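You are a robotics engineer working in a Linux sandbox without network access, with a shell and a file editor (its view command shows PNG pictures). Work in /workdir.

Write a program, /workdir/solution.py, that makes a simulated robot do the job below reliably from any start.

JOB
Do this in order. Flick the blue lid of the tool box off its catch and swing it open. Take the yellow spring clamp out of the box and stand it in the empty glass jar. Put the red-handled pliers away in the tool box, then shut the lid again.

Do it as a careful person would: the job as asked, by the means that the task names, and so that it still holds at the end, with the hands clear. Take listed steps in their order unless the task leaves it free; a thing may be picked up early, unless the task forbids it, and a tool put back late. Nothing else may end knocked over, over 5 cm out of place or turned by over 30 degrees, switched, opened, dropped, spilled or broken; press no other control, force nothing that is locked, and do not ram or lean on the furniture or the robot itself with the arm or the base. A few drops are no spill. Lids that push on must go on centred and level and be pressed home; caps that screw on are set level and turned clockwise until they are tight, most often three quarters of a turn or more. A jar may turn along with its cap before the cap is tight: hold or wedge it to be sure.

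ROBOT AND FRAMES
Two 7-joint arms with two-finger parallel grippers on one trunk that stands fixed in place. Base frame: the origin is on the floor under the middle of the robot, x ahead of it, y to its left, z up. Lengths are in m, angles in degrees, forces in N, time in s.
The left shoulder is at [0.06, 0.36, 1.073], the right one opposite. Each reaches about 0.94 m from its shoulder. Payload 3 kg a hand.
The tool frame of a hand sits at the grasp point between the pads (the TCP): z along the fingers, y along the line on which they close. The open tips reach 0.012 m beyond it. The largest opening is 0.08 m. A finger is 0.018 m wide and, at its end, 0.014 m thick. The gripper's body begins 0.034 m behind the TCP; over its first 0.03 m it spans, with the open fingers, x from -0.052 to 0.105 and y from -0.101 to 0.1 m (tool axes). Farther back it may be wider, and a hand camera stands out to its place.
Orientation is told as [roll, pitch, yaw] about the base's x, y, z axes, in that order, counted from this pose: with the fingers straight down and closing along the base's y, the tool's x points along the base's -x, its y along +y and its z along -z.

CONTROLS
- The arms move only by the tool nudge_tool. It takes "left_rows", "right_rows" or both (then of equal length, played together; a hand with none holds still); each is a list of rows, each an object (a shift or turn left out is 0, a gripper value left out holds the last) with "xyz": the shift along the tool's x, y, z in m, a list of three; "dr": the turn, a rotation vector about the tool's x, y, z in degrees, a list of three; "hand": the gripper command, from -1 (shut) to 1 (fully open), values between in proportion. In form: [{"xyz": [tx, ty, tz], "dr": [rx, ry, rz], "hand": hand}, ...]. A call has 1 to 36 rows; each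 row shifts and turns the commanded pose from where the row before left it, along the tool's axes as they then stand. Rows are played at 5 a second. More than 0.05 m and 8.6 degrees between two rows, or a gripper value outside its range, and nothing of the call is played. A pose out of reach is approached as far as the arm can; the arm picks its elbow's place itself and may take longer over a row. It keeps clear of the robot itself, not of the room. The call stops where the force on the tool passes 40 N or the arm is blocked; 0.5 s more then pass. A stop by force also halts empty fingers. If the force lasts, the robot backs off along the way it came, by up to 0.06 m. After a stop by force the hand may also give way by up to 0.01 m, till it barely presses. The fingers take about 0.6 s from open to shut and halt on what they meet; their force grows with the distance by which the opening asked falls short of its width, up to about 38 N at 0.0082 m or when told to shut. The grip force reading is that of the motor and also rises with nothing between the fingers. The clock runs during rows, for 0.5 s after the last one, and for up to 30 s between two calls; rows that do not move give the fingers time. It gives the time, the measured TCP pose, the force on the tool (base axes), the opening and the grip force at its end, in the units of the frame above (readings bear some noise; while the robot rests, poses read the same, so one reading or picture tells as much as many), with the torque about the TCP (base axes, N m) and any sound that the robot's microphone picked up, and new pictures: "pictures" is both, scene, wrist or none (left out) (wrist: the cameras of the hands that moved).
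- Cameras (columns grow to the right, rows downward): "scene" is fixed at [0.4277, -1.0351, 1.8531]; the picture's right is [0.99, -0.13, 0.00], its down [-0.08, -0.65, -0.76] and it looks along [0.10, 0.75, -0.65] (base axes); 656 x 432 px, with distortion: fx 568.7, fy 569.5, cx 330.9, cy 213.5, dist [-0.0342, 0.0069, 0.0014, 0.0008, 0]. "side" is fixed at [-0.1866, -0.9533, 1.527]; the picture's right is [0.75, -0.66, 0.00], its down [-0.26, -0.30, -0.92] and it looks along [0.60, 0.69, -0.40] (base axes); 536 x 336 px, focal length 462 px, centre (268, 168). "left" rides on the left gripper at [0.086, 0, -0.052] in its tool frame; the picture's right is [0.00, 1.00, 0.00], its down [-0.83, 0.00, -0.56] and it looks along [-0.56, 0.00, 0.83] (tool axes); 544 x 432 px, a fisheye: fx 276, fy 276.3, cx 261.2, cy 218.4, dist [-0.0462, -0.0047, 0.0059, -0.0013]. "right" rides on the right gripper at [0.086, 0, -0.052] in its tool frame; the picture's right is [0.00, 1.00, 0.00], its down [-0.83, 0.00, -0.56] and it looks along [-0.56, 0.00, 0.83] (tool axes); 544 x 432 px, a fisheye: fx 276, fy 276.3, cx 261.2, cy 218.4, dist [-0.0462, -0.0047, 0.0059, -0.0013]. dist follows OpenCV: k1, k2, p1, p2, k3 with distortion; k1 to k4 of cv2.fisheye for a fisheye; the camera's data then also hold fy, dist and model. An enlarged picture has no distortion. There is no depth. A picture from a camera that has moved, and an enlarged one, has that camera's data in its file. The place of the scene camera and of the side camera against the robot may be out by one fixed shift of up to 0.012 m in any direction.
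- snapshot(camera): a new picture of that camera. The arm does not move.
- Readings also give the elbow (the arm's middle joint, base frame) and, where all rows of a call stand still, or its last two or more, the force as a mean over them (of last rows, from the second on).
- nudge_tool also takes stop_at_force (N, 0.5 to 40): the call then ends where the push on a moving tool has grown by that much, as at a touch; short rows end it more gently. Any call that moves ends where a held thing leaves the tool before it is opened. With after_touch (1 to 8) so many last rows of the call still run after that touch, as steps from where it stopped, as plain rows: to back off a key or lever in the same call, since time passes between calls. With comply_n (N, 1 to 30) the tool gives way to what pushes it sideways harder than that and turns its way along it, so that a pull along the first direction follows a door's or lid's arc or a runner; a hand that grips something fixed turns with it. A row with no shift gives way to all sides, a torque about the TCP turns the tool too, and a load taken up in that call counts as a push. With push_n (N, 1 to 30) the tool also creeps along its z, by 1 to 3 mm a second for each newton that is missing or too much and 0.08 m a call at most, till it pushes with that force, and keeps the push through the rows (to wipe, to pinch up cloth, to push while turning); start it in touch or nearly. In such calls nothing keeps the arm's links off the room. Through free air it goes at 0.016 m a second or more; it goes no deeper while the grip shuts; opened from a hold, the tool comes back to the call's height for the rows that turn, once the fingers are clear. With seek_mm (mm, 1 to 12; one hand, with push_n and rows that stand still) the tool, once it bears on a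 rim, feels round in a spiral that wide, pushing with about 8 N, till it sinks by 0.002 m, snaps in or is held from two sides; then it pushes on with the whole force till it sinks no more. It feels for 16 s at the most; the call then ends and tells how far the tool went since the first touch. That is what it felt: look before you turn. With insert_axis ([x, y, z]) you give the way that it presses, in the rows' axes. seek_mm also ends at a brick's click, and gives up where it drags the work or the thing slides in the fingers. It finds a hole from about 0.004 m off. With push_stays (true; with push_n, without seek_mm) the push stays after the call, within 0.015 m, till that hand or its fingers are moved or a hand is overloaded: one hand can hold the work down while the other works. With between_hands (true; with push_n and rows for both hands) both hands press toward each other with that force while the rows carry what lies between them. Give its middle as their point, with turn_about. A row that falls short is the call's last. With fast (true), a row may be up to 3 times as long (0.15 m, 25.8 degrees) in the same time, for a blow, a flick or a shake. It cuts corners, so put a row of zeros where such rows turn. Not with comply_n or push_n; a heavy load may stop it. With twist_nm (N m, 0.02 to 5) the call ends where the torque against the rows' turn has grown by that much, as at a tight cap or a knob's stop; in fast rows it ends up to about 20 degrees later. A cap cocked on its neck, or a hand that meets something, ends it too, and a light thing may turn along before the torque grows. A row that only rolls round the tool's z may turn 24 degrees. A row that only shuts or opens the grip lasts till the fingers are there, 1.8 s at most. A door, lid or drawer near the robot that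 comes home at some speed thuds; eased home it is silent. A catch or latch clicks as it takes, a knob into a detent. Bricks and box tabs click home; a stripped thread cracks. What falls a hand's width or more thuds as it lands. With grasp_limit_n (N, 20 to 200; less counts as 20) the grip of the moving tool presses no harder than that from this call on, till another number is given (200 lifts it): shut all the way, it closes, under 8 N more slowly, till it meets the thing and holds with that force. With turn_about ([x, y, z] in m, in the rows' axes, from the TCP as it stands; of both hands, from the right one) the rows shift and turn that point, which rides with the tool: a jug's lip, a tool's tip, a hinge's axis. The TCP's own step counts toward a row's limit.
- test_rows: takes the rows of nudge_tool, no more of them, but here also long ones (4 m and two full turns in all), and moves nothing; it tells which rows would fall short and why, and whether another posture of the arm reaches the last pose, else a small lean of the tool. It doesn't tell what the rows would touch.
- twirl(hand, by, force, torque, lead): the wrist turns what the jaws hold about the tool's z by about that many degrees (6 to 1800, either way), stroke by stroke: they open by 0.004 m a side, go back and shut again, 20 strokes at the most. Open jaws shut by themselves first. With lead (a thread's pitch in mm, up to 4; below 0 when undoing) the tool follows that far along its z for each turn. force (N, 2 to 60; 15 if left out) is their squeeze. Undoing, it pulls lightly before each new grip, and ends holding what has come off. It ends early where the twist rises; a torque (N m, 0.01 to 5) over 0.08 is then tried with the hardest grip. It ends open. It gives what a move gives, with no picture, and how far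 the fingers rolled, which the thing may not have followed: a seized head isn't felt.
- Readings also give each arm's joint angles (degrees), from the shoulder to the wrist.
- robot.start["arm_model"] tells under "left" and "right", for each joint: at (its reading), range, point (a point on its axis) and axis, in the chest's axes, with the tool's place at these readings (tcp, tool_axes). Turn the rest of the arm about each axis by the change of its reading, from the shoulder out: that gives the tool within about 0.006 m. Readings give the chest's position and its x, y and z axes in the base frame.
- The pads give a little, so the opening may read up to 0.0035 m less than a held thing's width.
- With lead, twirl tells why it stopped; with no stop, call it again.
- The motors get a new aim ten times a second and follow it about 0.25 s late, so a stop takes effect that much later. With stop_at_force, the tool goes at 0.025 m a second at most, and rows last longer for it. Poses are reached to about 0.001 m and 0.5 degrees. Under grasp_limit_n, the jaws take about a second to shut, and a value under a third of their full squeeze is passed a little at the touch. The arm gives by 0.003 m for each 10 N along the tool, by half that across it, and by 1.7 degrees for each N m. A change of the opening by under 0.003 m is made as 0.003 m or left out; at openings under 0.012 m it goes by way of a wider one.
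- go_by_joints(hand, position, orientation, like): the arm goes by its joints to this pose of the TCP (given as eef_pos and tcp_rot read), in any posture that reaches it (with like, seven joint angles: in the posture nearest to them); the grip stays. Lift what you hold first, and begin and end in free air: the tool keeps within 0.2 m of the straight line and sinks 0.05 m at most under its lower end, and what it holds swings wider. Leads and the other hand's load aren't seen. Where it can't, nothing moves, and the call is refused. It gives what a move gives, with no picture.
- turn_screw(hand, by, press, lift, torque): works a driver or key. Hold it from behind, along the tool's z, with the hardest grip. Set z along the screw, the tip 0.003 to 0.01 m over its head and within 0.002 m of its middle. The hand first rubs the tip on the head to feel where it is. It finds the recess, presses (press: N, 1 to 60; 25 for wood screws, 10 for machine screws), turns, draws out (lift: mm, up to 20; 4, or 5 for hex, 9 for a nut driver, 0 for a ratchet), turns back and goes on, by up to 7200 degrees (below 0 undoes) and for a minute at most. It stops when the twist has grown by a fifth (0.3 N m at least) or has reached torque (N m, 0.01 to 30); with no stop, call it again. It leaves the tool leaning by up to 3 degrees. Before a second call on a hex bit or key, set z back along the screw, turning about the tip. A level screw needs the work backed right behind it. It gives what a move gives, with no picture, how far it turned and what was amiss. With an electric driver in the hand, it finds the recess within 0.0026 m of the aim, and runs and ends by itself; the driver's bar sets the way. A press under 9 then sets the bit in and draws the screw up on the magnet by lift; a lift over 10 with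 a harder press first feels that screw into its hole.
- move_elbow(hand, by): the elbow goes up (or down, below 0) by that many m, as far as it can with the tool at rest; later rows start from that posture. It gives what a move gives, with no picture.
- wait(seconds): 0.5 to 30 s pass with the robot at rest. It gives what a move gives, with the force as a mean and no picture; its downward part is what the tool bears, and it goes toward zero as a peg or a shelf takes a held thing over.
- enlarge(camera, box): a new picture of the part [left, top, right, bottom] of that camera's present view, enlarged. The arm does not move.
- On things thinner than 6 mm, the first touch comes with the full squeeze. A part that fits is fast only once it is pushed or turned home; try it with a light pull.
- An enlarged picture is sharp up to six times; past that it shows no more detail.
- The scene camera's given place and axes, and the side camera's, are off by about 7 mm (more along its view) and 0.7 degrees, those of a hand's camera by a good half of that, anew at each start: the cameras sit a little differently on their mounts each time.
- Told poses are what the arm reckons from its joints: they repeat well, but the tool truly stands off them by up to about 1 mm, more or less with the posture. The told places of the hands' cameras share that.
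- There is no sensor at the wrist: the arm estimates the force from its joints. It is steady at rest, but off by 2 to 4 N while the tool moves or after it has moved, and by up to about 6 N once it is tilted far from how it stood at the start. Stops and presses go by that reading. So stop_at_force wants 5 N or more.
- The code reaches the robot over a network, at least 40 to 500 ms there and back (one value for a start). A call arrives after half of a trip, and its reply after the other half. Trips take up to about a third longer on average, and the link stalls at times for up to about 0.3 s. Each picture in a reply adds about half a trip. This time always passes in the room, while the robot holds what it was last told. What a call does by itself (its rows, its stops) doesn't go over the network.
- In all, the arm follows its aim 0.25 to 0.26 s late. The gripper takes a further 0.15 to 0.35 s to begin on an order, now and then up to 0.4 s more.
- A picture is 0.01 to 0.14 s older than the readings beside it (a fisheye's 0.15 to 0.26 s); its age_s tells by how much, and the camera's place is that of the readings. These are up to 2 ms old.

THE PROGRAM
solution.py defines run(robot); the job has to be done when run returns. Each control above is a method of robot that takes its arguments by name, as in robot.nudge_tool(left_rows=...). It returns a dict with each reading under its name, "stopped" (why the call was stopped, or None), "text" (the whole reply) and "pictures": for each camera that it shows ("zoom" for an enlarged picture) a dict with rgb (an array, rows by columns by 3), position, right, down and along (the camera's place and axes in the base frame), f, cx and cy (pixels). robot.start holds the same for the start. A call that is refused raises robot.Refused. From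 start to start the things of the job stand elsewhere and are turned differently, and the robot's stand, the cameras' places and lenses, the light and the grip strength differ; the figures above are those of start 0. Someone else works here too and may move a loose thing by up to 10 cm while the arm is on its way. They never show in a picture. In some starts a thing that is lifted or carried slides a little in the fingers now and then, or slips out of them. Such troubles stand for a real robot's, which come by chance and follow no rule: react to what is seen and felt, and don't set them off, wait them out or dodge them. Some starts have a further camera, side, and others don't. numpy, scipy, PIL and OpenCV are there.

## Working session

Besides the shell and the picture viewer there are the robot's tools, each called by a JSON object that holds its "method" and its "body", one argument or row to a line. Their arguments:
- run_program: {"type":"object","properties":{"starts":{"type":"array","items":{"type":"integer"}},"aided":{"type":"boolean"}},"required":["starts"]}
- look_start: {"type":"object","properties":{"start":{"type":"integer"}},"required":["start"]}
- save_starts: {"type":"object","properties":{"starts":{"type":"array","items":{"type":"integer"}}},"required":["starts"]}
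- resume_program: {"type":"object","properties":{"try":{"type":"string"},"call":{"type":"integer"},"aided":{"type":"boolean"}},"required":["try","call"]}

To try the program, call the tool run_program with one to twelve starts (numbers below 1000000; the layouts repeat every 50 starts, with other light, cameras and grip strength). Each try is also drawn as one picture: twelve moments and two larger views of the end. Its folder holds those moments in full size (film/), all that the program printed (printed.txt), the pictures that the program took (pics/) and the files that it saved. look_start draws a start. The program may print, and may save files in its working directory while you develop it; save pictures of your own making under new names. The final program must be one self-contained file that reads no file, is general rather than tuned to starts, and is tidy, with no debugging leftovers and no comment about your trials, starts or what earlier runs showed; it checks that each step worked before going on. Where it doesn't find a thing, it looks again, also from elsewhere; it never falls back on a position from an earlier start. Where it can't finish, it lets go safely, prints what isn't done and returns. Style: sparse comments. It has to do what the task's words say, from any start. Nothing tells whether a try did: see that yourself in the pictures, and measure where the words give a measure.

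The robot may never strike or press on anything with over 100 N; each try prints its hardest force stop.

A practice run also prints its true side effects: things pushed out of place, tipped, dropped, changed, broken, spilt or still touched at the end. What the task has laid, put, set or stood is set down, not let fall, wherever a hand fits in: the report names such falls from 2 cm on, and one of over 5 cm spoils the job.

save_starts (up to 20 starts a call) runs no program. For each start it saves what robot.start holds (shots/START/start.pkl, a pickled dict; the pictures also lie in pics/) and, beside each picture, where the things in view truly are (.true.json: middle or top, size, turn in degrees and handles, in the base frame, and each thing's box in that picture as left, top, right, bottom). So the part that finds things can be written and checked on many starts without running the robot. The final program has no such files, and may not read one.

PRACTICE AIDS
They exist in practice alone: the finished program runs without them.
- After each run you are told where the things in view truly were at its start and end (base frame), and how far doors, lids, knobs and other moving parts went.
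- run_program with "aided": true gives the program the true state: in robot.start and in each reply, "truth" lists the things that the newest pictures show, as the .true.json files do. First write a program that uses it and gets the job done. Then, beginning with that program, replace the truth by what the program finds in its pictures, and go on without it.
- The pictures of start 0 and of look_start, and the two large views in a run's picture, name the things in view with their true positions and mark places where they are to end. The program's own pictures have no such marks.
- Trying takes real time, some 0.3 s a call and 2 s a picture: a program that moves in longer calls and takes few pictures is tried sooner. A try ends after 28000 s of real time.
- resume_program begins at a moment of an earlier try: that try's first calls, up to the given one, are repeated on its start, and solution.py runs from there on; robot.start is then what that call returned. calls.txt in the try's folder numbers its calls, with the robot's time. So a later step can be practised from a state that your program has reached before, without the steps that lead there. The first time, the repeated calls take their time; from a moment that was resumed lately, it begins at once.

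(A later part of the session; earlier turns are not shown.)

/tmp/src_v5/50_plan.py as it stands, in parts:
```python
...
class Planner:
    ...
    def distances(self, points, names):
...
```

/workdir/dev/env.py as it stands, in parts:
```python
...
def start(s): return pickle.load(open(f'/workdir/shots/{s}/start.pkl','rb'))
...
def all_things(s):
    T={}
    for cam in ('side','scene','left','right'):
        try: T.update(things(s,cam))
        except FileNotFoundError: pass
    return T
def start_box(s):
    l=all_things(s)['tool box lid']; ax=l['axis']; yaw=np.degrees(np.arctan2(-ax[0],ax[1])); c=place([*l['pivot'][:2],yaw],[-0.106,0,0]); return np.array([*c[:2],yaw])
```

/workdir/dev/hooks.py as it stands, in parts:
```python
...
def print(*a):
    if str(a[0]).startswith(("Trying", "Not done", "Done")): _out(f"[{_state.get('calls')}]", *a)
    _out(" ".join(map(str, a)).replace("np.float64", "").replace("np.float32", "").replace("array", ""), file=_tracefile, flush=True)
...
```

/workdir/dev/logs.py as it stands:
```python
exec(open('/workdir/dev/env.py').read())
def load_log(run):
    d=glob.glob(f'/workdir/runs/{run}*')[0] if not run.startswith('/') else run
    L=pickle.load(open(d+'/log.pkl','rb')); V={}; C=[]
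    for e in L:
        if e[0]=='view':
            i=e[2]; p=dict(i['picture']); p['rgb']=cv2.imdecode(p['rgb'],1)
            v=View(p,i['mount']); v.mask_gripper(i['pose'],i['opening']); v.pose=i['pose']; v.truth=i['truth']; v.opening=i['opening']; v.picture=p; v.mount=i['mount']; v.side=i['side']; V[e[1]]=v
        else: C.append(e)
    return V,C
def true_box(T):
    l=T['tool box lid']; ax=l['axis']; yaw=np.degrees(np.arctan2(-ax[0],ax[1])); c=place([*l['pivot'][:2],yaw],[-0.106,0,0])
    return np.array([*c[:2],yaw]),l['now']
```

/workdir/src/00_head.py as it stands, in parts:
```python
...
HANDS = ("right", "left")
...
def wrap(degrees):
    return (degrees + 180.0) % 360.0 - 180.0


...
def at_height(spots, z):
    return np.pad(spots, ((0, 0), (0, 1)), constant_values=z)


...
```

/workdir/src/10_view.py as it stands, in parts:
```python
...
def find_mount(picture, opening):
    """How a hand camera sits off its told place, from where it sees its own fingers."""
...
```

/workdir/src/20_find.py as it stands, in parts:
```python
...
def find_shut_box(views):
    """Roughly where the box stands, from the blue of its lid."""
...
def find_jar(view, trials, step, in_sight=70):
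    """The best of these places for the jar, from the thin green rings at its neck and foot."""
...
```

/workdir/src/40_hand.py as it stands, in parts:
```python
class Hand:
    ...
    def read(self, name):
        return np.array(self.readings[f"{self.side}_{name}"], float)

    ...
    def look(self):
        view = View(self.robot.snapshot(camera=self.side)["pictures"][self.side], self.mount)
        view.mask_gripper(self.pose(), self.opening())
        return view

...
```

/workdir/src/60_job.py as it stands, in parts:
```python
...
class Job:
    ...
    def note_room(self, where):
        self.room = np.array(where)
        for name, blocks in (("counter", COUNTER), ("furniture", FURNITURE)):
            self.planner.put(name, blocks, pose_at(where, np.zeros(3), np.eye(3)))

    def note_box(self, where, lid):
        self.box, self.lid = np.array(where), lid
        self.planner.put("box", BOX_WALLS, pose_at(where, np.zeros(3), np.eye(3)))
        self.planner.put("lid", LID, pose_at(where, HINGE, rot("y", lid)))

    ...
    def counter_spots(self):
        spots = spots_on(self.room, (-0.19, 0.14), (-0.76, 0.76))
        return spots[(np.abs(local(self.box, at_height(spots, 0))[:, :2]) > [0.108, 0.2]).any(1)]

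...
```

{"method": "save_starts", "body": {
  "starts": [1040,1041,1042,1043,1044,1045,1046,1047,1048,1049,1093,1143,1193,1243,1083,1087,1088,1091,1068,1078]
}}

```text
shots/1040: start.pkl, pics/000_scene.true.json, pics/000_right.true.json, pics/000_left.true.json, pics/000_side.true.json
shots/1041: start.pkl, pics/000_scene.true.json, pics/000_right.true.json, pics/000_left.true.json, pics/000_side.true.json
shots/1042: start.pkl, pics/000_scene.true.json, pics/000_right.true.json, pics/000_left.true.json, pics/000_side.true.json
shots/1043: start.pkl, pics/000_scene.true.json, pics/000_right.true.json, pics/000_left.true.json, pics/000_side.true.json
shots/1044: start.pkl, pics/000_scene.true.json, pics/000_right.true.json, pics/000_left.true.json, pics/000_side.true.json
shots/1045: start.pkl, pics/000_scene.true.json, pics/000_right.true.json, pics/000_left.true.json, pics/000_side.true.json
shots/1046: start.pkl, pics/000_scene.true.json, pics/000_right.true.json, pics/000_left.true.json, pics/000_side.true.json
shots/1047: start.pkl, pics/000_scene.true.json, pics/000_right.true.json, pics/000_left.true.json, pics/000_side.true.json
shots/1048: start.pkl, pics/000_scene.true.json, pics/000_right.true.json, pics/000_left.true.json, pics/000_side.true.json
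shots/1049: start.pkl, pics/000_scene.true.json, pics/000_right.true.json, pics/000_left.true.json, pics/000_side.true.json
shots/1093: start.pkl, pics/000_scene.true.json, pics/000_right.true.json, pics/000_left.true.json, pics/000_side.true.json
shots/1143: start.pkl, pics/000_scene.true.json, pics/000_right.true.json, pics/000_left.true.json, pics/000_side.true.json
shots/1193: start.pkl, pics/000_scene.true.json, pics/000_right.true.json, pics/000_left.true.json, pics/000_side.true.json
shots/1243: start.pkl, pics/000_scene.true.json, pics/000_right.true.json, pics/000_left.true.json, pics/000_side.true.json
shots/1083: start.pkl, pics/000_scene.true.json, pics/000_right.true.json, pics/000_left.true.json, pics/000_side.true.json
shots/1087: start.pkl, pics/000_scene.true.json, pics/000_right.true.json, pics/000_left.true.json, pics/000_side.true.json
shots/1088: start.pkl, pics/000_scene.true.json, pics/000_right.true.json, pics/000_left.true.json, pics/000_side.true.json
shots/1091: start.pkl, pics/000_scene.true.json, pics/000_right.true.json, pics/000_left.true.json, pics/000_side.true.json
shots/1068: start.pkl, pics/000_scene.true.json, pics/000_right.true.json, pics/000_left.true.json, pics/000_side.true.json
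shots/1078: start.pkl, pics/000_scene.true.json, pics/000_right.true.json, pics/000_left.true.json, pics/000_side.true.json
```

```bash
cd /workdir; cat dev/jarcheck.py | head -30; sed -n 1,60p dev/fake.py
```

```text
exec(open('/workdir/dev/logs.py').read())
for run in sys.argv[1:]:
    V,C=load_log(os.path.abspath(run)) if (os:=__import__('os')) else 0
    for e in C:
        if e[0]!='find_jar': continue
        v=V[e[1]]; j=v.truth.get('preserving jar')
        if not j: continue
        h=unit(v.pose[1][:2,0]+v.pose[1][:2,2]) if v.pose[1][2,2]>-0.7 else None
        print(run[-12:],e[1],'err',((e[3][0]-j['centre'][:2])*1000).round(1),'match %.3f'%e[3][1],'z %.3f'%v.pose[0][2],'n',len(e[2][0]))
exec(open('/workdir/dev/env.py').read())
import traceback
def truth(s):
    d={}
    for f in glob.glob(f'/workdir/shots/{s}/pics/*.true.json'):
        for t in json.load(open(f))['things']: d[t['name']]=t
    return d
class Fake:
    class Refused(Exception): pass
    def __init__(s,n,verbose):
        s.start=start(n); T=truth(n); s.v=verbose
        s.arm={h:Arm(s.start,h) for h in HANDS}; s.q={h:np.array(s.start[h+'_joint angles']) for h in HANDS}
        s.aim={h:(np.array(s.start[h+'_eef_pos']),rot('xyz',s.start[h+'_tcp_rot'])@FINGERS_DOWN) for h in HANDS}
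        s.op={h:0.08 for h in HANDS}; s.calls=0; s.jcalls=0; s.rows=0
        ax=T['tool box lid']['axis']; yaw=np.degrees(np.arctan2(-ax[0],ax[1])); c=place([*T['tool box lid']['pivot'][:2],yaw],[-0.106,0,0])
        s.box=np.array([*c[:2],yaw]); s.lid=0; s.jar=np.array(T['preserving jar']['centre'][:2])
        p=T['pliers']; s.pl=np.array([*place([*p['centre'][:2],p['yaw']],[0.004,0.007,0])[:2],p['yaw']]); s.step=''; s.trace=[]; s.cl=np.array([*place(s.box,[0.016,0,0])[:2],s.box[2]+180])
    def reply(s):
        r={'stopped':None,'text':'','pictures':s.start['pictures']}
        for h in HANDS:
            p,R,_=s.arm[h].forward(s.q[h]); r[h+'_eef_pos']=p[0]; r[h+'_tcp_rot']=Rotation.from_matrix(R[0]@FINGERS_DOWN).as_euler('xyz',degrees=True)
            r[h+'_joint angles']=s.q[h]; r[h+'_opening']=s.op[h]; r[h+'_ft_force']=[0,0,0]; r[h+'_finger_force']=38
        return r
    def snapshot(s,camera): return s.reply()
    def nudge_tool(s,**k):
        h='left' if 'left_rows' in k else 'right'; s.calls+=1
        assert 1<=len(k[h+'_rows'])<=36
        for row in k[h+'_rows']:
            p,R=s.aim[h]; d=np.array(row.get('xyz',[0,0,0.])); w=np.array(row.get('dr',[0,0,0.])); s.rows+=1
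            m=3 if k.get('fast') else 1
            assert np.linalg.norm(d)<=0.05*m and np.linalg.norm(w)<=8.6*m
            s.aim[h]=(p+R@d,R@rotvec(w))
            q,ok=s.arm[h].solve(*s.aim[h],s.q[h],10); s.q[h]=q[0]; s.trace.append((h,q[0]))
            if not ok[0] and s.v: print('   SHORT',s.step,h,s.aim[h][0],q[0].round())
            if 'hand' in row:
                s.op[h]=(row['hand']+1)*0.04
                if s.op[h]<0.01:
                    l=local(s.box,s.aim[h][0])
                    if abs(l[1])<0.01 and (l[0]>-0.125) and l[2]>0.94: s.op[h]=0.07
                    elif l[2]<0.85: s.op[h]=0.046
                    elif l[2]<1.0 and np.linalg.norm(s.aim[h][0][:2]-s.jar)<0.02: s.op[h]=0.054
        if not ok[0]: s.aim[h]=tuple(x[0] for x in s.arm[h].forward(s.q[h])[:2]); s.notes.append('SHORT')
        if k.get('fast'): s.lid=2.4
        return s.reply()
    def go_by_joints(s,hand,position,orientation,like):
        s.calls+=1; s.jcalls+=1
        s.aim[hand]=(np.array(position),rot('xyz',orientation)@FINGERS_DOWN)
        q,ok=s.arm[hand].solve(*s.aim[hand],np.array(like),20); assert ok[0]; s.q[hand]=q[0]; s.trace.append((hand,q[0]))
        return s.reply()
R=None
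find_mount=lambda p,o:(np.zeros(6),1)
find_shut_box=lambda v:(R.box+[0.005,0.005,1],1)
def fit_box(view,where,angle,edges,reach):
    if edges is OVER_OPEN_LID or edges is FROM_ABOVE: return where,105,1
    return R.box,(0 if R.step=='shut_lid' else R.lid),1
find_jar=lambda v,t,s:(R.jar,1)
def find_lying(view,tool,floor,spots,yaw=None):
    if tool is CLAMP: return R.cl,1
    return R.pl,1
find_held=lambda view,tool,pose,guess:(guess,1)
```

```bash
cd /workdir; cat > dev/survey.py <<'E'
exec(open('/workdir/dev/env.py').read())
class R:
    Refused=Exception
    def __init__(s,n): s.start=start(n)
    def snapshot(s,camera): return s.start
for n in map(int,sys.argv[1:]):
    r=R(n); job=Job(r); T=all_things(n)
    m=[find_mount(r.start['pictures'][h],r.start[h+'_opening']) for h in HANDS]
    views=[h.look() for h in job.hands]
    where,match=find_shut_box(views); tb=start_box(n)
    job.note_room(where); job.note_box(where,0)
    spots=job.counter_spots(); spots=spots[job.planner.distances(at_height(spots,0.85),('box','furniture'))>0.03]
    spot,jm=find_jar(views[0],spots,0.004); tj=np.array(T['preserving jar']['centre'][:2])
    print(n,'agree %.2f %.2f'%(m[0][1],m[1][1]),'mount %.1f %.1f'%tuple(1000*np.linalg.norm(x[0][:3]) for x in m),'box %.2f err %.0f %.1f'%(match,1000*np.linalg.norm(where[:2]-tb[:2]),wrap(where[2]-tb[2])),'jar %.3f err %.0f'%(jm,1000*np.linalg.norm(spot-tj)),'grey %.0f'%views[0].rgb.mean(),flush=True)
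E
export OMP_NUM_THREADS=1 OPENBLAS_NUM_THREADS=1; L=($(ls shots | awk '$1>=1000')); python dev/survey.py ${L[@]:0:30} > /tmp/a.txt & python dev/survey.py ${L[@]:30} > /tmp/b.txt; wait; cat /tmp/a.txt /tmp/b.txt
```

```text
1000 agree 0.99 0.95 mount 6.0 9.2 box 0.62 err 21 -0.9 jar 0.052 err 4 grey 76
1001 agree 0.95 0.94 mount 3.9 3.4 box 0.70 err 10 1.9 jar 0.054 err 2 grey 70
1002 agree 0.96 1.00 mount 4.0 7.4 box 0.60 err 15 1.9 jar 0.054 err 3 grey 69
1003 agree 0.98 0.98 mount 4.9 11.6 box 0.65 err 16 -0.9 jar 0.044 err 3 grey 82
1004 agree 0.98 0.95 mount 2.9 10.5 box 0.66 err 14 -3.8 jar 0.050 err 2 grey 69
1005 agree 0.94 0.98 mount 4.5 2.4 box 0.79 err 5 0.0 jar 0.063 err 1 grey 68
1006 agree 0.99 0.92 mount 5.9 4.4 box 0.75 err 6 0.0 jar 0.051 err 6 grey 66
1007 agree 0.99 0.99 mount 8.0 1.6 box 0.66 err 11 -3.8 jar 0.048 err 2 grey 61
1008 agree 0.95 0.98 mount 6.5 2.7 box 0.76 err 9 0.0 jar 0.061 err 2 grey 88
1009 agree 0.98 0.98 mount 5.9 6.2 box 0.76 err 2 0.0 jar 0.049 err 3 grey 94
1010 agree 0.99 1.00 mount 2.4 8.2 box 0.81 err 0 0.0 jar 0.048 err 4 grey 94
1011 agree 0.97 0.98 mount 3.1 8.7 box 0.69 err 5 -0.9 jar 0.049 err 4 grey 76
1012 agree 0.98 0.97 mount 6.5 6.9 box 0.70 err 4 0.0 jar 0.058 err 3 grey 74
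1013 agree 0.98 0.98 mount 6.0 5.1 box 0.75 err 4 0.0 jar 0.044 err 8 grey 78
1014 agree 0.99 0.91 mount 2.8 4.5 box 0.67 err 11 -3.8 jar 0.060 err 2 grey 80
1015 agree 1.00 0.96 mount 9.7 4.3 box 0.64 err 11 0.0 jar 0.056 err 1 grey 50
1016 agree 0.91 0.96 mount 5.7 3.2 box 0.64 err 13 1.9 jar 0.047 err 2 grey 78
1017 agree 0.94 0.96 mount 9.4 9.4 box 0.71 err 8 0.0 jar 0.056 err 2 grey 72
1018 agree 0.95 0.94 mount 5.1 4.9 box 0.77 err 3 -0.9 jar 0.055 err 3 grey 63
1019 agree 0.97 0.94 mount 2.7 6.1 box 0.61 err 14 -3.8 jar 0.048 err 1 grey 65
1020 agree 1.00 0.96 mount 7.3 5.3 box 0.68 err 5 -0.9 jar 0.059 err 2 grey 67
1021 agree 0.97 0.92 mount 1.6 3.0 box 0.76 err 6 0.0 jar 0.057 err 3 grey 63
1022 agree 0.99 0.91 mount 4.4 8.7 box 0.63 err 17 -0.9 jar 0.053 err 5 grey 78
1023 agree 0.93 0.97 mount 4.3 5.6 box 0.71 err 8 0.0 jar 0.064 err 4 grey 76
1024 agree 0.96 0.96 mount 5.5 4.1 box 0.77 err 10 0.0 jar 0.056 err 3 grey 72
1025 agree 0.97 0.93 mount 7.7 3.1 box 0.65 err 6 0.0 jar 0.051 err 4 grey 68
1026 agree 0.87 0.92 mount 5.9 5.6 box 0.71 err 2 0.0 jar 0.061 err 5 grey 85
1027 agree 0.96 0.98 mount 3.6 1.3 box 0.72 err 8 0.0 jar 0.056 err 3 grey 54
1028 agree 1.00 0.97 mount 6.2 4.8 box 0.64 err 3 0.9 jar 0.046 err 5 grey 71
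1029 agree 0.94 0.97 mount 12.9 4.8 box 0.66 err 12 0.0 jar 0.061 err 5 grey 68
1030 agree 0.97 0.97 mount 4.4 3.2 box 0.85 err 7 0.0 jar 0.058 err 1 grey 78
1031 agree 0.98 0.94 mount 4.7 6.1 box 0.71 err 4 -1.9 jar 0.052 err 3 grey 100
1032 agree 0.97 0.91 mount 8.2 5.3 box 0.72 err 4 0.9 jar 0.045 err 6 grey 74
1033 agree 0.98 0.95 mount 2.4 5.2 box 0.66 err 14 0.9 jar 0.049 err 8 grey 82
1034 agree 0.97 0.98 mount 5.3 9.4 box 0.74 err 7 0.0 jar 0.056 err 2 grey 91
1035 agree 0.93 0.94 mount 13.2 4.0 box 0.78 err 7 0.0 jar 0.061 err 2 grey 64
1036 agree 0.99 0.95 mount 4.9 3.7 box 0.73 err 8 0.0 jar 0.055 err 1 grey 79
1037 agree 0.98 0.95 mount 5.9 5.4 box 0.60 err 13 -4.7 jar 0.048 err 3 grey 75
1038 agree 1.00 0.96 mount 10.4 9.4 box 0.63 err 13 -2.8 jar 0.058 err 1 grey 80
1039 agree 0.99 0.93 mount 6.6 2.7 box 0.65 err 11 1.9 jar 0.048 err 1 grey 59
1040 agree 0.92 0.99 mount 2.9 3.2 box 0.71 err 2 0.9 jar 0.052 err 1 grey 81
1041 agree 0.99 0.96 mount 2.8 7.1 box 0.70 err 4 0.0 jar 0.044 err 3 grey 74
1042 agree 0.92 0.94 mount 1.5 2.4 box 0.72 err 6 0.9 jar 0.063 err 3 grey 74
1043 agree 0.89 0.98 mount 3.6 9.0 box 0.73 err 8 0.0 jar 0.016 err 992 grey 68
1044 agree 0.95 0.95 mount 2.9 3.1 box 0.62 err 10 0.9 jar 0.060 err 4 grey 78
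1045 agree 0.99 0.99 mount 3.2 4.6 box 0.72 err 11 0.0 jar 0.046 err 1 grey 78
1046 agree 0.96 0.92 mount 6.7 4.9 box 0.69 err 13 2.8 jar 0.046 err 5 grey 74
1047 agree 0.98 1.00 mount 7.5 5.5 box 0.65 err 9 -3.8 jar 0.048 err 4 grey 74
1048 agree 0.97 0.93 mount 11.4 13.3 box 0.67 err 9 -3.8 jar 0.052 err 5 grey 81
1049 agree 0.99 0.94 mount 8.4 4.6 box 0.61 err 22 -0.9 jar 0.048 err 3 grey 60
1068 agree 0.95 0.98 mount 9.2 4.5 box 0.81 err 2 0.0 jar 0.055 err 3 grey 82
1078 agree 0.96 0.98 mount 7.2 9.3 box 0.66 err 11 -3.8 jar 0.051 err 5 grey 83
1083 agree 1.00 0.97 mount 8.3 2.4 box 0.72 err 8 0.0 jar 0.057 err 1 grey 83
1087 agree 0.95 0.93 mount 2.8 6.5 box 0.60 err 13 -2.8 jar 0.045 err 5 grey 60
1088 agree 0.97 0.98 mount 6.0 6.6 box 0.60 err 20 0.0 jar 0.046 err 5 grey 71
1091 agree 0.99 0.96 mount 1.8 6.1 box 0.65 err 19 -0.9 jar 0.053 err 4 grey 72
1093 agree 0.88 1.00 mount 4.1 3.0 box 0.63 err 5 0.0 jar 0.021 err 942 grey 63
1143 agree 0.95 0.96 mount 6.9 6.2 box 0.63 err 4 0.0 jar 0.016 err 979 grey 66
1193 agree 0.87 0.98 mount 3.8 4.2 box 0.74 err 7 0.0 jar 0.017 err 994 grey 65
1243 agree 0.93 0.96 mount 5.2 3.1 box 0.60 err 10 0.9 jar 0.033 err 4 grey 69
```

{"method": "run_program", "body": {
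  "starts": [93,95,52,62,69,68,83,87],
  "aided": false
}}

```text
start 93: the program ran to its end; ended at 343 s after 163 calls; force stops 0; side effects: none; picture: runs/042_start93/film.png
truly, at the start (base frame, m): tool box lid middle [0.515, -0.445, 0.987], turned to -0.0 degrees (shut 0.0, open 105.0); preserving jar middle [0.125, -0.807, 0.876], turned -148.0 degrees; pliers middle [0.87, -0.046, 0.828], turned -176.0 degrees; cheese safe right door middle [0.749, 0.128, 1.3], turned to 0.0 degrees (shut 0.0, open 95.0); cheese safe left door middle [0.538, 0.339, 1.3], turned to 0.0 degrees (shut 0.0, open 95.0); poppy tin middle [0.711, -0.83, 1.357], turned -140.0 degrees; poppy tin lid middle [0.71, -0.829, 1.42], turned to -0.0 degrees (shut 0.0, open 105.0); sesame tin middle [0.624, -0.918, 1.357], turned -130.0 degrees; sesame tin lid middle [0.623, -0.917, 1.42], turned to -0.0 degrees (shut 0.0, open 105.0)
truly, at the end (base frame, m): tool box lid middle [0.63, -0.561, 1.038], turned to 104.3 degrees (shut 0.0, open 105.0); spring clamp middle [0.115, -0.823, 0.904], turned -143.0 degrees; preserving jar middle [0.126, -0.805, 0.876], turned -145.0 degrees; pliers middle [0.913, 0.035, 0.828], turned 168.0 degrees; tool box top [0.507, -0.438, 0.824], turned -135.0 degrees; cheese safe left door middle [0.538, 0.339, 1.3], turned to 0.0 degrees (shut 0.0, open 95.0); tool box middle [0.507, -0.438, 0.881], turned -135.0 degrees; cheese safe right door middle [0.749, 0.128, 1.3], turned to 0.0 degrees (shut 0.0, open 95.0)
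truly, parts that move: tool box lid turns from 0 (shut) to 105 (open) degrees: -0 at the start, -0 to 104.3 on the way, 104.3 at the end; cheese safe right door turns from 0 (shut) to 95 (open) degrees: 0 at the start, 0 to 0 on the way, 0 at the end; cheese safe left door turns from 0 (shut) to 95 (open) degrees: 0 at the start, 0 to 0 on the way, 0 at the end; poppy tin lid turns from 0 (shut) to 105 (open) degrees: -0 at the start, -0 to -0 on the way, -0 at the end; sesame tin lid turns from 0 (shut) to 105 (open) degrees: -0 at the start, -0 to -0 on the way, -0 at the end; left hot plate heat dial turns from 210 (shut) to 0 (open) degrees: 210 at the start, 210 to 210 on the way, 210 at the end; right hot plate heat dial turns from 210 (shut) to 0 (open) degrees: 210 at the start, 210 to 210 on the way, 210 at the end; jam table band drawer slides from 0 (shut) to 352 (open) mm: 0 at the start, 0 to 0 on the way, 0 at the end
[87] Trying to put the pliers in the box: no arm can get there without touching something.
[102] Trying to put the pliers in the box: no arm can get there without touching something.
[117] Trying to put the pliers in the box: no arm can get there without touching something.
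[132] Trying to put the pliers in the box: no arm can get there without touching something.
[147] Trying to put the pliers in the box: no arm can get there without touching something.
[162] Trying to put the pliers in the box: no arm can get there without touching something.
[163] Not done: put the pliers in the box, shut the lid.

start 95: the program ran to its end; ended at 406 s after 199 calls; force stops 0; side effects: none; picture: runs/042_start95/film.png
truly, at the start (base frame, m): tool box lid middle [0.679, 0.0, 0.987], turned to -0.0 degrees (shut 0.0, open 105.0); preserving jar middle [0.631, -0.491, 0.876], turned -104.0 degrees; pliers middle [0.614, 0.253, 0.828], turned -171.0 degrees; cheese safe right door middle [0.439, 0.57, 1.3], turned to 0.0 degrees (shut 0.0, open 95.0)
truly, at the end (base frame, m): tool box lid middle [0.68, -0.001, 0.987], turned to -0.0 degrees (shut 0.0, open 105.0); spring clamp middle [0.635, -0.513, 0.905], turned -82.0 degrees; preserving jar middle [0.63, -0.493, 0.876], turned -101.0 degrees; pliers middle [0.694, 0.0, 0.832], turned 138.0 degrees; tool box top [0.681, -0.001, 0.824], turned -90.0 degrees; cheese safe right door middle [0.439, 0.57, 1.3], turned to 0.0 degrees (shut 0.0, open 95.0); cheese safe left door middle [0.141, 0.57, 1.3], turned to 0.0 degrees (shut 0.0, open 95.0); wheel of hard cheese middle [0.26, 0.69, 1.096], turned 180.0 degrees
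truly, parts that move: tool box lid turns from 0 (shut) to 105 (open) degrees: -0 at the start, -0 to 105 on the way, -0 at the end; cheese safe right door turns from 0 (shut) to 95 (open) degrees: 0 at the start, 0 to 0 on the way, 0 at the end; cheese safe left door turns from 0 (shut) to 95 (open) degrees: 0 at the start, 0 to 0 on the way, 0 at the end; slow cooker heat dial turns from 210 (shut) to 0 (open) degrees: 210 at the start, 210 to 210 on the way, 210 at the end; jam table spoon drawer slides from 0 (shut) to 352 (open) mm: 0 at the start, 0 to 0 on the way, 0 at the end; left hot plate heat dial turns from 210 (shut) to 0 (open) degrees: 210 at the start, 210 to 210 on the way, 210 at the end; raisins tin lid turns from 0 (shut) to 105 (open) degrees: -0 at the start, -0 to -0 on the way, -0 at the end; vanilla tin lid turns from 0 (shut) to 105 (open) degrees: -0 at the start, -0 to -0 on the way, -0 at the end
[100] Trying to put the pliers in the box: no hand fits round the pliers.
[148] Trying to put the pliers in the box: the pliers slipped out of the fingers.
[159] Trying to put the pliers in the box: the pliers slipped out of the fingers.
[199] Done.

start 52: the program ran to its end; ended at 224 s after 115 calls; force stops 0; side effects: none; picture: runs/042_start52/film.png
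truly, at the start (base frame, m): tool box lid middle [0.679, 0.0, 0.987], turned to -0.0 degrees (shut 0.0, open 105.0); preserving jar middle [0.652, -0.477, 0.876], turned 179.0 degrees; pliers middle [0.611, 0.283, 0.828], turned 169.0 degrees; cheese safe right door middle [0.439, 0.57, 1.3], turned to 0.0 degrees (shut 0.0, open 95.0)
truly, at the end (base frame, m): tool box lid middle [0.68, -0.001, 0.987], turned to -0.0 degrees (shut 0.0, open 105.0); spring clamp middle [0.656, -0.497, 0.904], turned -86.0 degrees; preserving jar middle [0.651, -0.477, 0.876], turned 179.0 degrees; pliers middle [0.683, 0.006, 0.832], turned -138.0 degrees; tool box top [0.681, -0.001, 0.824], turned -90.0 degrees; cheese safe right door middle [0.439, 0.57, 1.3], turned to 0.0 degrees (shut 0.0, open 95.0); cheese safe left door middle [0.141, 0.57, 1.3], turned to 0.0 degrees (shut 0.0, open 95.0)
truly, parts that move: tool box lid turns from 0 (shut) to 105 (open) degrees: -0 at the start, -0 to 105 on the way, -0 at the end; cheese safe right door turns from 0 (shut) to 95 (open) degrees: 0 at the start, 0 to 0 on the way, 0 at the end; slow cooker heat dial turns from 210 (shut) to 0 (open) degrees: 210 at the start, 210 to 210 on the way, 210 at the end; jam table spoon drawer slides from 0 (shut) to 352 (open) mm: 0 at the start, 0 to 0 on the way, 0 at the end; left hot plate heat dial turns from 210 (shut) to 0 (open) degrees: 210 at the start, 210 to 210 on the way, 210 at the end; jam table lid drawer slides from 0 (shut) to 352 (open) mm: 0 at the start, 0 to 0 on the way, 0 at the end; raisins tin lid turns from 0 (shut) to 105 (open) degrees: -0 at the start, -0 to -0 on the way, -0 at the end; vanilla tin lid turns from 0 (shut) to 105 (open) degrees: -0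 at the start, -0 to -0 on the way, -0 at the end
[115] Done.

start 62: the program ran to its end; ended at 215 s after 111 calls; force stops 0; side effects: none; picture: runs/042_start62/film.png
truly, at the start (base frame, m): tool box lid middle [0.679, 0.0, 0.987], turned to -0.0 degrees (shut 0.0, open 105.0); preserving jar middle [0.609, -0.402, 0.876], turned -17.0 degrees; pliers middle [0.65, 0.268, 0.828], turned -173.0 degrees; cheese safe right door middle [0.439, 0.57, 1.3], turned to 0.0 degrees (shut 0.0, open 95.0)
truly, at the end (base frame, m): tool box lid middle [0.68, -0.003, 0.987], turned to -0.0 degrees (shut 0.0, open 105.0); spring clamp middle [0.622, -0.423, 0.905], turned -47.0 degrees; preserving jar middle [0.61, -0.405, 0.876], turned -15.0 degrees; pliers middle [0.693, 0.001, 0.832], turned 140.0 degrees; cheese safe right door middle [0.439, 0.57, 1.3], turned to 0.0 degrees (shut 0.0, open 95.0); cheese safe left door middle [0.141, 0.57, 1.3], turned to 0.0 degrees (shut 0.0, open 95.0)
truly, parts that move: tool box lid turns from 0 (shut) to 105 (open) degrees: -0 at the start, -0 to 105 on the way, -0 at the end; cheese safe right door turns from 0 (shut) to 95 (open) degrees: 0 at the start, 0 to 0 on the way, 0 at the end; slow cooker heat dial turns from 210 (shut) to 0 (open) degrees: 210 at the start, 210 to 210 on the way, 210 at the end; jam table spoon drawer slides from 0 (shut) to 352 (open) mm: 0 at the start, 0 to 0 on the way, 0 at the end; left hot plate heat dial turns from 210 (shut) to 0 (open) degrees: 210 at the start, 210 to 210 on the way, 210 at the end; jam table lid drawer slides from 0 (shut) to 352 (open) mm: 0 at the start, 0 to 0 on the way, 0 at the end; raisins tin lid turns from 0 (shut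) to 105 (open) degrees: -0 at the start, -0 to -0 on the way, -0 at the end; vanilla tin lid turns from 0 (shut) to 105 (open) degrees: -0 at the start, -0 to -0 on the way, -0 at the end
[111] Done.

start 69: the program ran to its end; ended at 471 s after 218 calls; force stops 0; side effects: none; picture: runs/042_start69/film.png
truly, at the start (base frame, m): tool box lid middle [0.729, 0.0, 0.987], turned to -0.0 degrees (shut 0.0, open 105.0); preserving jar middle [0.627, -0.386, 0.876], turned 107.0 degrees; pliers middle [0.702, 0.262, 0.828], turned 1.0 degrees; cheese safe right door middle [0.489, 0.57, 1.3], turned to 0.0 degrees (shut 0.0, open 95.0)
truly, at the end (base frame, m): tool box lid middle [0.73, -0.003, 0.987], turned to -0.0 degrees (shut 0.0, open 105.0); spring clamp middle [0.638, -0.406, 0.905], turned -38.0 degrees; preserving jar middle [0.627, -0.387, 0.876], turned 107.0 degrees; cheese safe right door middle [0.489, 0.57, 1.3], turned to 0.0 degrees (shut 0.0, open 95.0); cheese safe left door middle [0.191, 0.57, 1.3], turned to 0.0 degrees (shut 0.0, open 95.0)
truly, parts that move: tool box lid turns from 0 (shut) to 105 (open) degrees: -0 at the start, -0 to 104.7 on the way, -0 at the end; cheese safe right door turns from 0 (shut) to 95 (open) degrees: 0 at the start, 0 to 0 on the way, 0 at the end; slow cooker heat dial turns from 210 (shut) to 0 (open) degrees: 210 at the start, 210 to 210 on the way, 210 at the end; jam table spoon drawer slides from 0 (shut) to 352 (open) mm: 0 at the start, 0 to 0 on the way, 0 at the end; left hot plate heat dial turns from 210 (shut) to 0 (open) degrees: 210 at the start, 210 to 210 on the way, 210 at the end; jam table lid drawer slides from 0 (shut) to 352 (open) mm: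 0 at the start, 0 to 0 on the way, 0 at the end; raisins tin lid turns from 0 (shut) to 105 (open) degrees: -0 at the start, -0 to -0 on the way, -0 at the end; vanilla tin lid turns from 0 (shut) to 105 (open) degrees: -0 at the start, -0 to -0 on the way, -0 at the end
[103] Trying to put the pliers in the box: no hand fits round the pliers.
[146] Trying to put the pliers in the box: no hand fits round the pliers.
[218] Done.

start 68: the program ran to its end; ended at 290 s after 128 calls; force stops 0; side effects: none; picture: runs/042_start68/film.png
truly, at the start (base frame, m): tool box lid middle [0.629, 0.0, 0.987], turned to -0.0 degrees (shut 0.0, open 105.0); preserving jar middle [0.614, -0.291, 0.876], turned 82.0 degrees; pliers middle [0.584, 0.522, 0.828], turned -146.0 degrees; cheese safe right door middle [0.389, 0.57, 1.3], turned to 0.0 degrees (shut 0.0, open 95.0)
truly, at the end (base frame, m): tool box lid middle [0.631, 0.0, 0.987], turned to -0.0 degrees (shut 0.0, open 105.0); spring clamp middle [0.63, -0.306, 0.905], turned -70.0 degrees; preserving jar middle [0.615, -0.291, 0.876], turned 81.0 degrees; pliers middle [0.644, 0.005, 0.832], turned 132.0 degrees; tool box top [0.632, 0.0, 0.824], turned -90.0 degrees; cheese safe right door middle [0.389, 0.57, 1.3], turned to 0.0 degrees (shut 0.0, open 95.0); cheese safe left door middle [0.091, 0.57, 1.3], turned to 0.0 degrees (shut 0.0, open 95.0); wheel of hard cheese middle [0.21, 0.69, 1.096], turned 180.0 degrees
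truly, parts that move: tool box lid turns from 0 (shut) to 105 (open) degrees: -0 at the start, -0 to 105 on the way, -0 at the end; cheese safe right door turns from 0 (shut) to 95 (open) degrees: 0 at the start, 0 to 0 on the way, 0 at the end; left hot plate heat dial turns from 210 (shut) to 0 (open) degrees: 210 at the start, 210 to 210 on the way, 210 at the end; raisins tin lid turns from 0 (shut) to 105 (open) degrees: -0 at the start, -0 to -0 on the way, -0 at the end; vanilla tin lid turns from 0 (shut) to 105 (open) degrees: -0 at the start, -0 to -0 on the way, -0 at the end; poppy tin lid turns from 0 (shut) to 105 (open) degrees: -0 at the start, -0 to -0 on the way, -0 at the end; cinnamon tin lid turns from 0 (shut) to 105 (open) degrees: -0 at the start, -0 to -0 on the way, -0 at the end; cheese safe left door turns from 0 (shut) to 95 (open) degrees: 0 at the start, 0 to 0 on the way, 0 at the end
[128] Done.

start 83: the program ran to its end; ended at 211 s after 102 calls; force stops 0; side effects: none; picture: runs/042_start83/film.png
truly, at the start (base frame, m): tool box lid middle [0.729, 0.0, 0.987], turned to -0.0 degrees (shut 0.0, open 105.0); preserving jar middle [0.651, -0.513, 0.876], turned 79.0 degrees; pliers middle [0.618, 0.473, 0.828], turned -18.0 degrees; cheese safe right door middle [0.489, 0.57, 1.3], turned to 0.0 degrees (shut 0.0, open 95.0)
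truly, at the end (base frame, m): tool box lid middle [0.734, -0.001, 0.987], turned to -0.0 degrees (shut 0.0, open 105.0); spring clamp middle [0.652, -0.536, 0.905], turned -112.0 degrees; preserving jar middle [0.648, -0.515, 0.876], turned 80.0 degrees; pliers middle [0.738, -0.011, 0.832], turned 34.0 degrees; tool box top [0.735, -0.001, 0.824], turned -89.0 degrees; cheese safe right door middle [0.489, 0.57, 1.3], turned to 0.0 degrees (shut 0.0, open 95.0); cheese safe left door middle [0.191, 0.57, 1.3], turned to 0.0 degrees (shut 0.0, open 95.0)
truly, parts that move: tool box lid turns from 0 (shut) to 105 (open) degrees: -0 at the start, -0 to 105 on the way, -0 at the end; cheese safe right door turns from 0 (shut) to 95 (open) degrees: 0 at the start, 0 to 0 on the way, 0 at the end; jam table spoon drawer slides from 0 (shut) to 352 (open) mm: 0 at the start, 0 to 0 on the way, 0 at the end; left hot plate heat dial turns from 210 (shut) to 0 (open) degrees: 210 at the start, 210 to 210 on the way, 210 at the end; jam table lid drawer slides from 0 (shut) to 352 (open) mm: 0 at the start, 0 to 0 on the way, 0 at the end; raisins tin lid turns from 0 (shut) to 105 (open) degrees: -0 at the start, -0 to -0 on the way, -0 at the end; vanilla tin lid turns from 0 (shut) to 105 (open) degrees: -0 at the start, -0 to -0 on the way, -0 at the end; poppy tin lid turns from 0 (shut) to 105 (open) degrees: -0 at the start, -0 to -0 on the way, -0 at the end
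[102] Done.

start 87: the program ran to its end; ended at 210 s after 105 calls; force stops 0; side effects: none; picture: runs/042_start87/film.png
truly, at the start (base frame, m): tool box lid middle [0.729, 0.0, 0.987], turned to -0.0 degrees (shut 0.0, open 105.0); preserving jar middle [0.6, -0.535, 0.876], turned -59.0 degrees; pliers middle [0.707, 0.35, 0.828], turned -59.0 degrees; cheese safe right door middle [0.489, 0.57, 1.3], turned to 0.0 degrees (shut 0.0, open 95.0)
truly, at the end (base frame, m): tool box lid middle [0.731, 0.0, 0.987], turned to -0.0 degrees (shut 0.0, open 105.0); spring clamp middle [0.606, -0.555, 0.904], turned -64.0 degrees; preserving jar middle [0.6, -0.535, 0.876], turned -59.0 degrees; pliers middle [0.729, -0.004, 0.832], turned -43.0 degrees; cheese safe left door middle [0.191, 0.57, 1.3], turned to 0.0 degrees (shut 0.0, open 95.0); cheese safe right door middle [0.489, 0.57, 1.3], turned to 0.0 degrees (shut 0.0, open 95.0)
truly, parts that move: tool box lid turns from 0 (shut) to 105 (open) degrees: -0 at the start, -0 to 104.1 on the way, -0 at the end; cheese safe right door turns from 0 (shut) to 95 (open) degrees: 0 at the start, 0 to 0 on the way, 0 at the end; cheese safe left door turns from 0 (shut) to 95 (open) degrees: 0 at the start, 0 to 0 on the way, 0 at the end; jam table spoon drawer slides from 0 (shut) to 352 (open) mm: 0 at the start, 0 to 0 on the way, 0 at the end; left hot plate heat dial turns from 210 (shut) to 0 (open) degrees: 210 at the start, 210 to 210 on the way, 210 at the end; jam table lid drawer slides from 0 (shut) to 352 (open) mm: 0 at the start, 0 to 0 on the way, 0 at the end; raisins tin lid turns from 0 (shut) to 105 (open) degrees: -0 at the start, -0 to -0 on the way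, -0 at the end; vanilla tin lid turns from 0 (shut) to 105 (open) degrees: -0 at the start, -0 to -0 on the way, -0 at the end
[105] Done.
```

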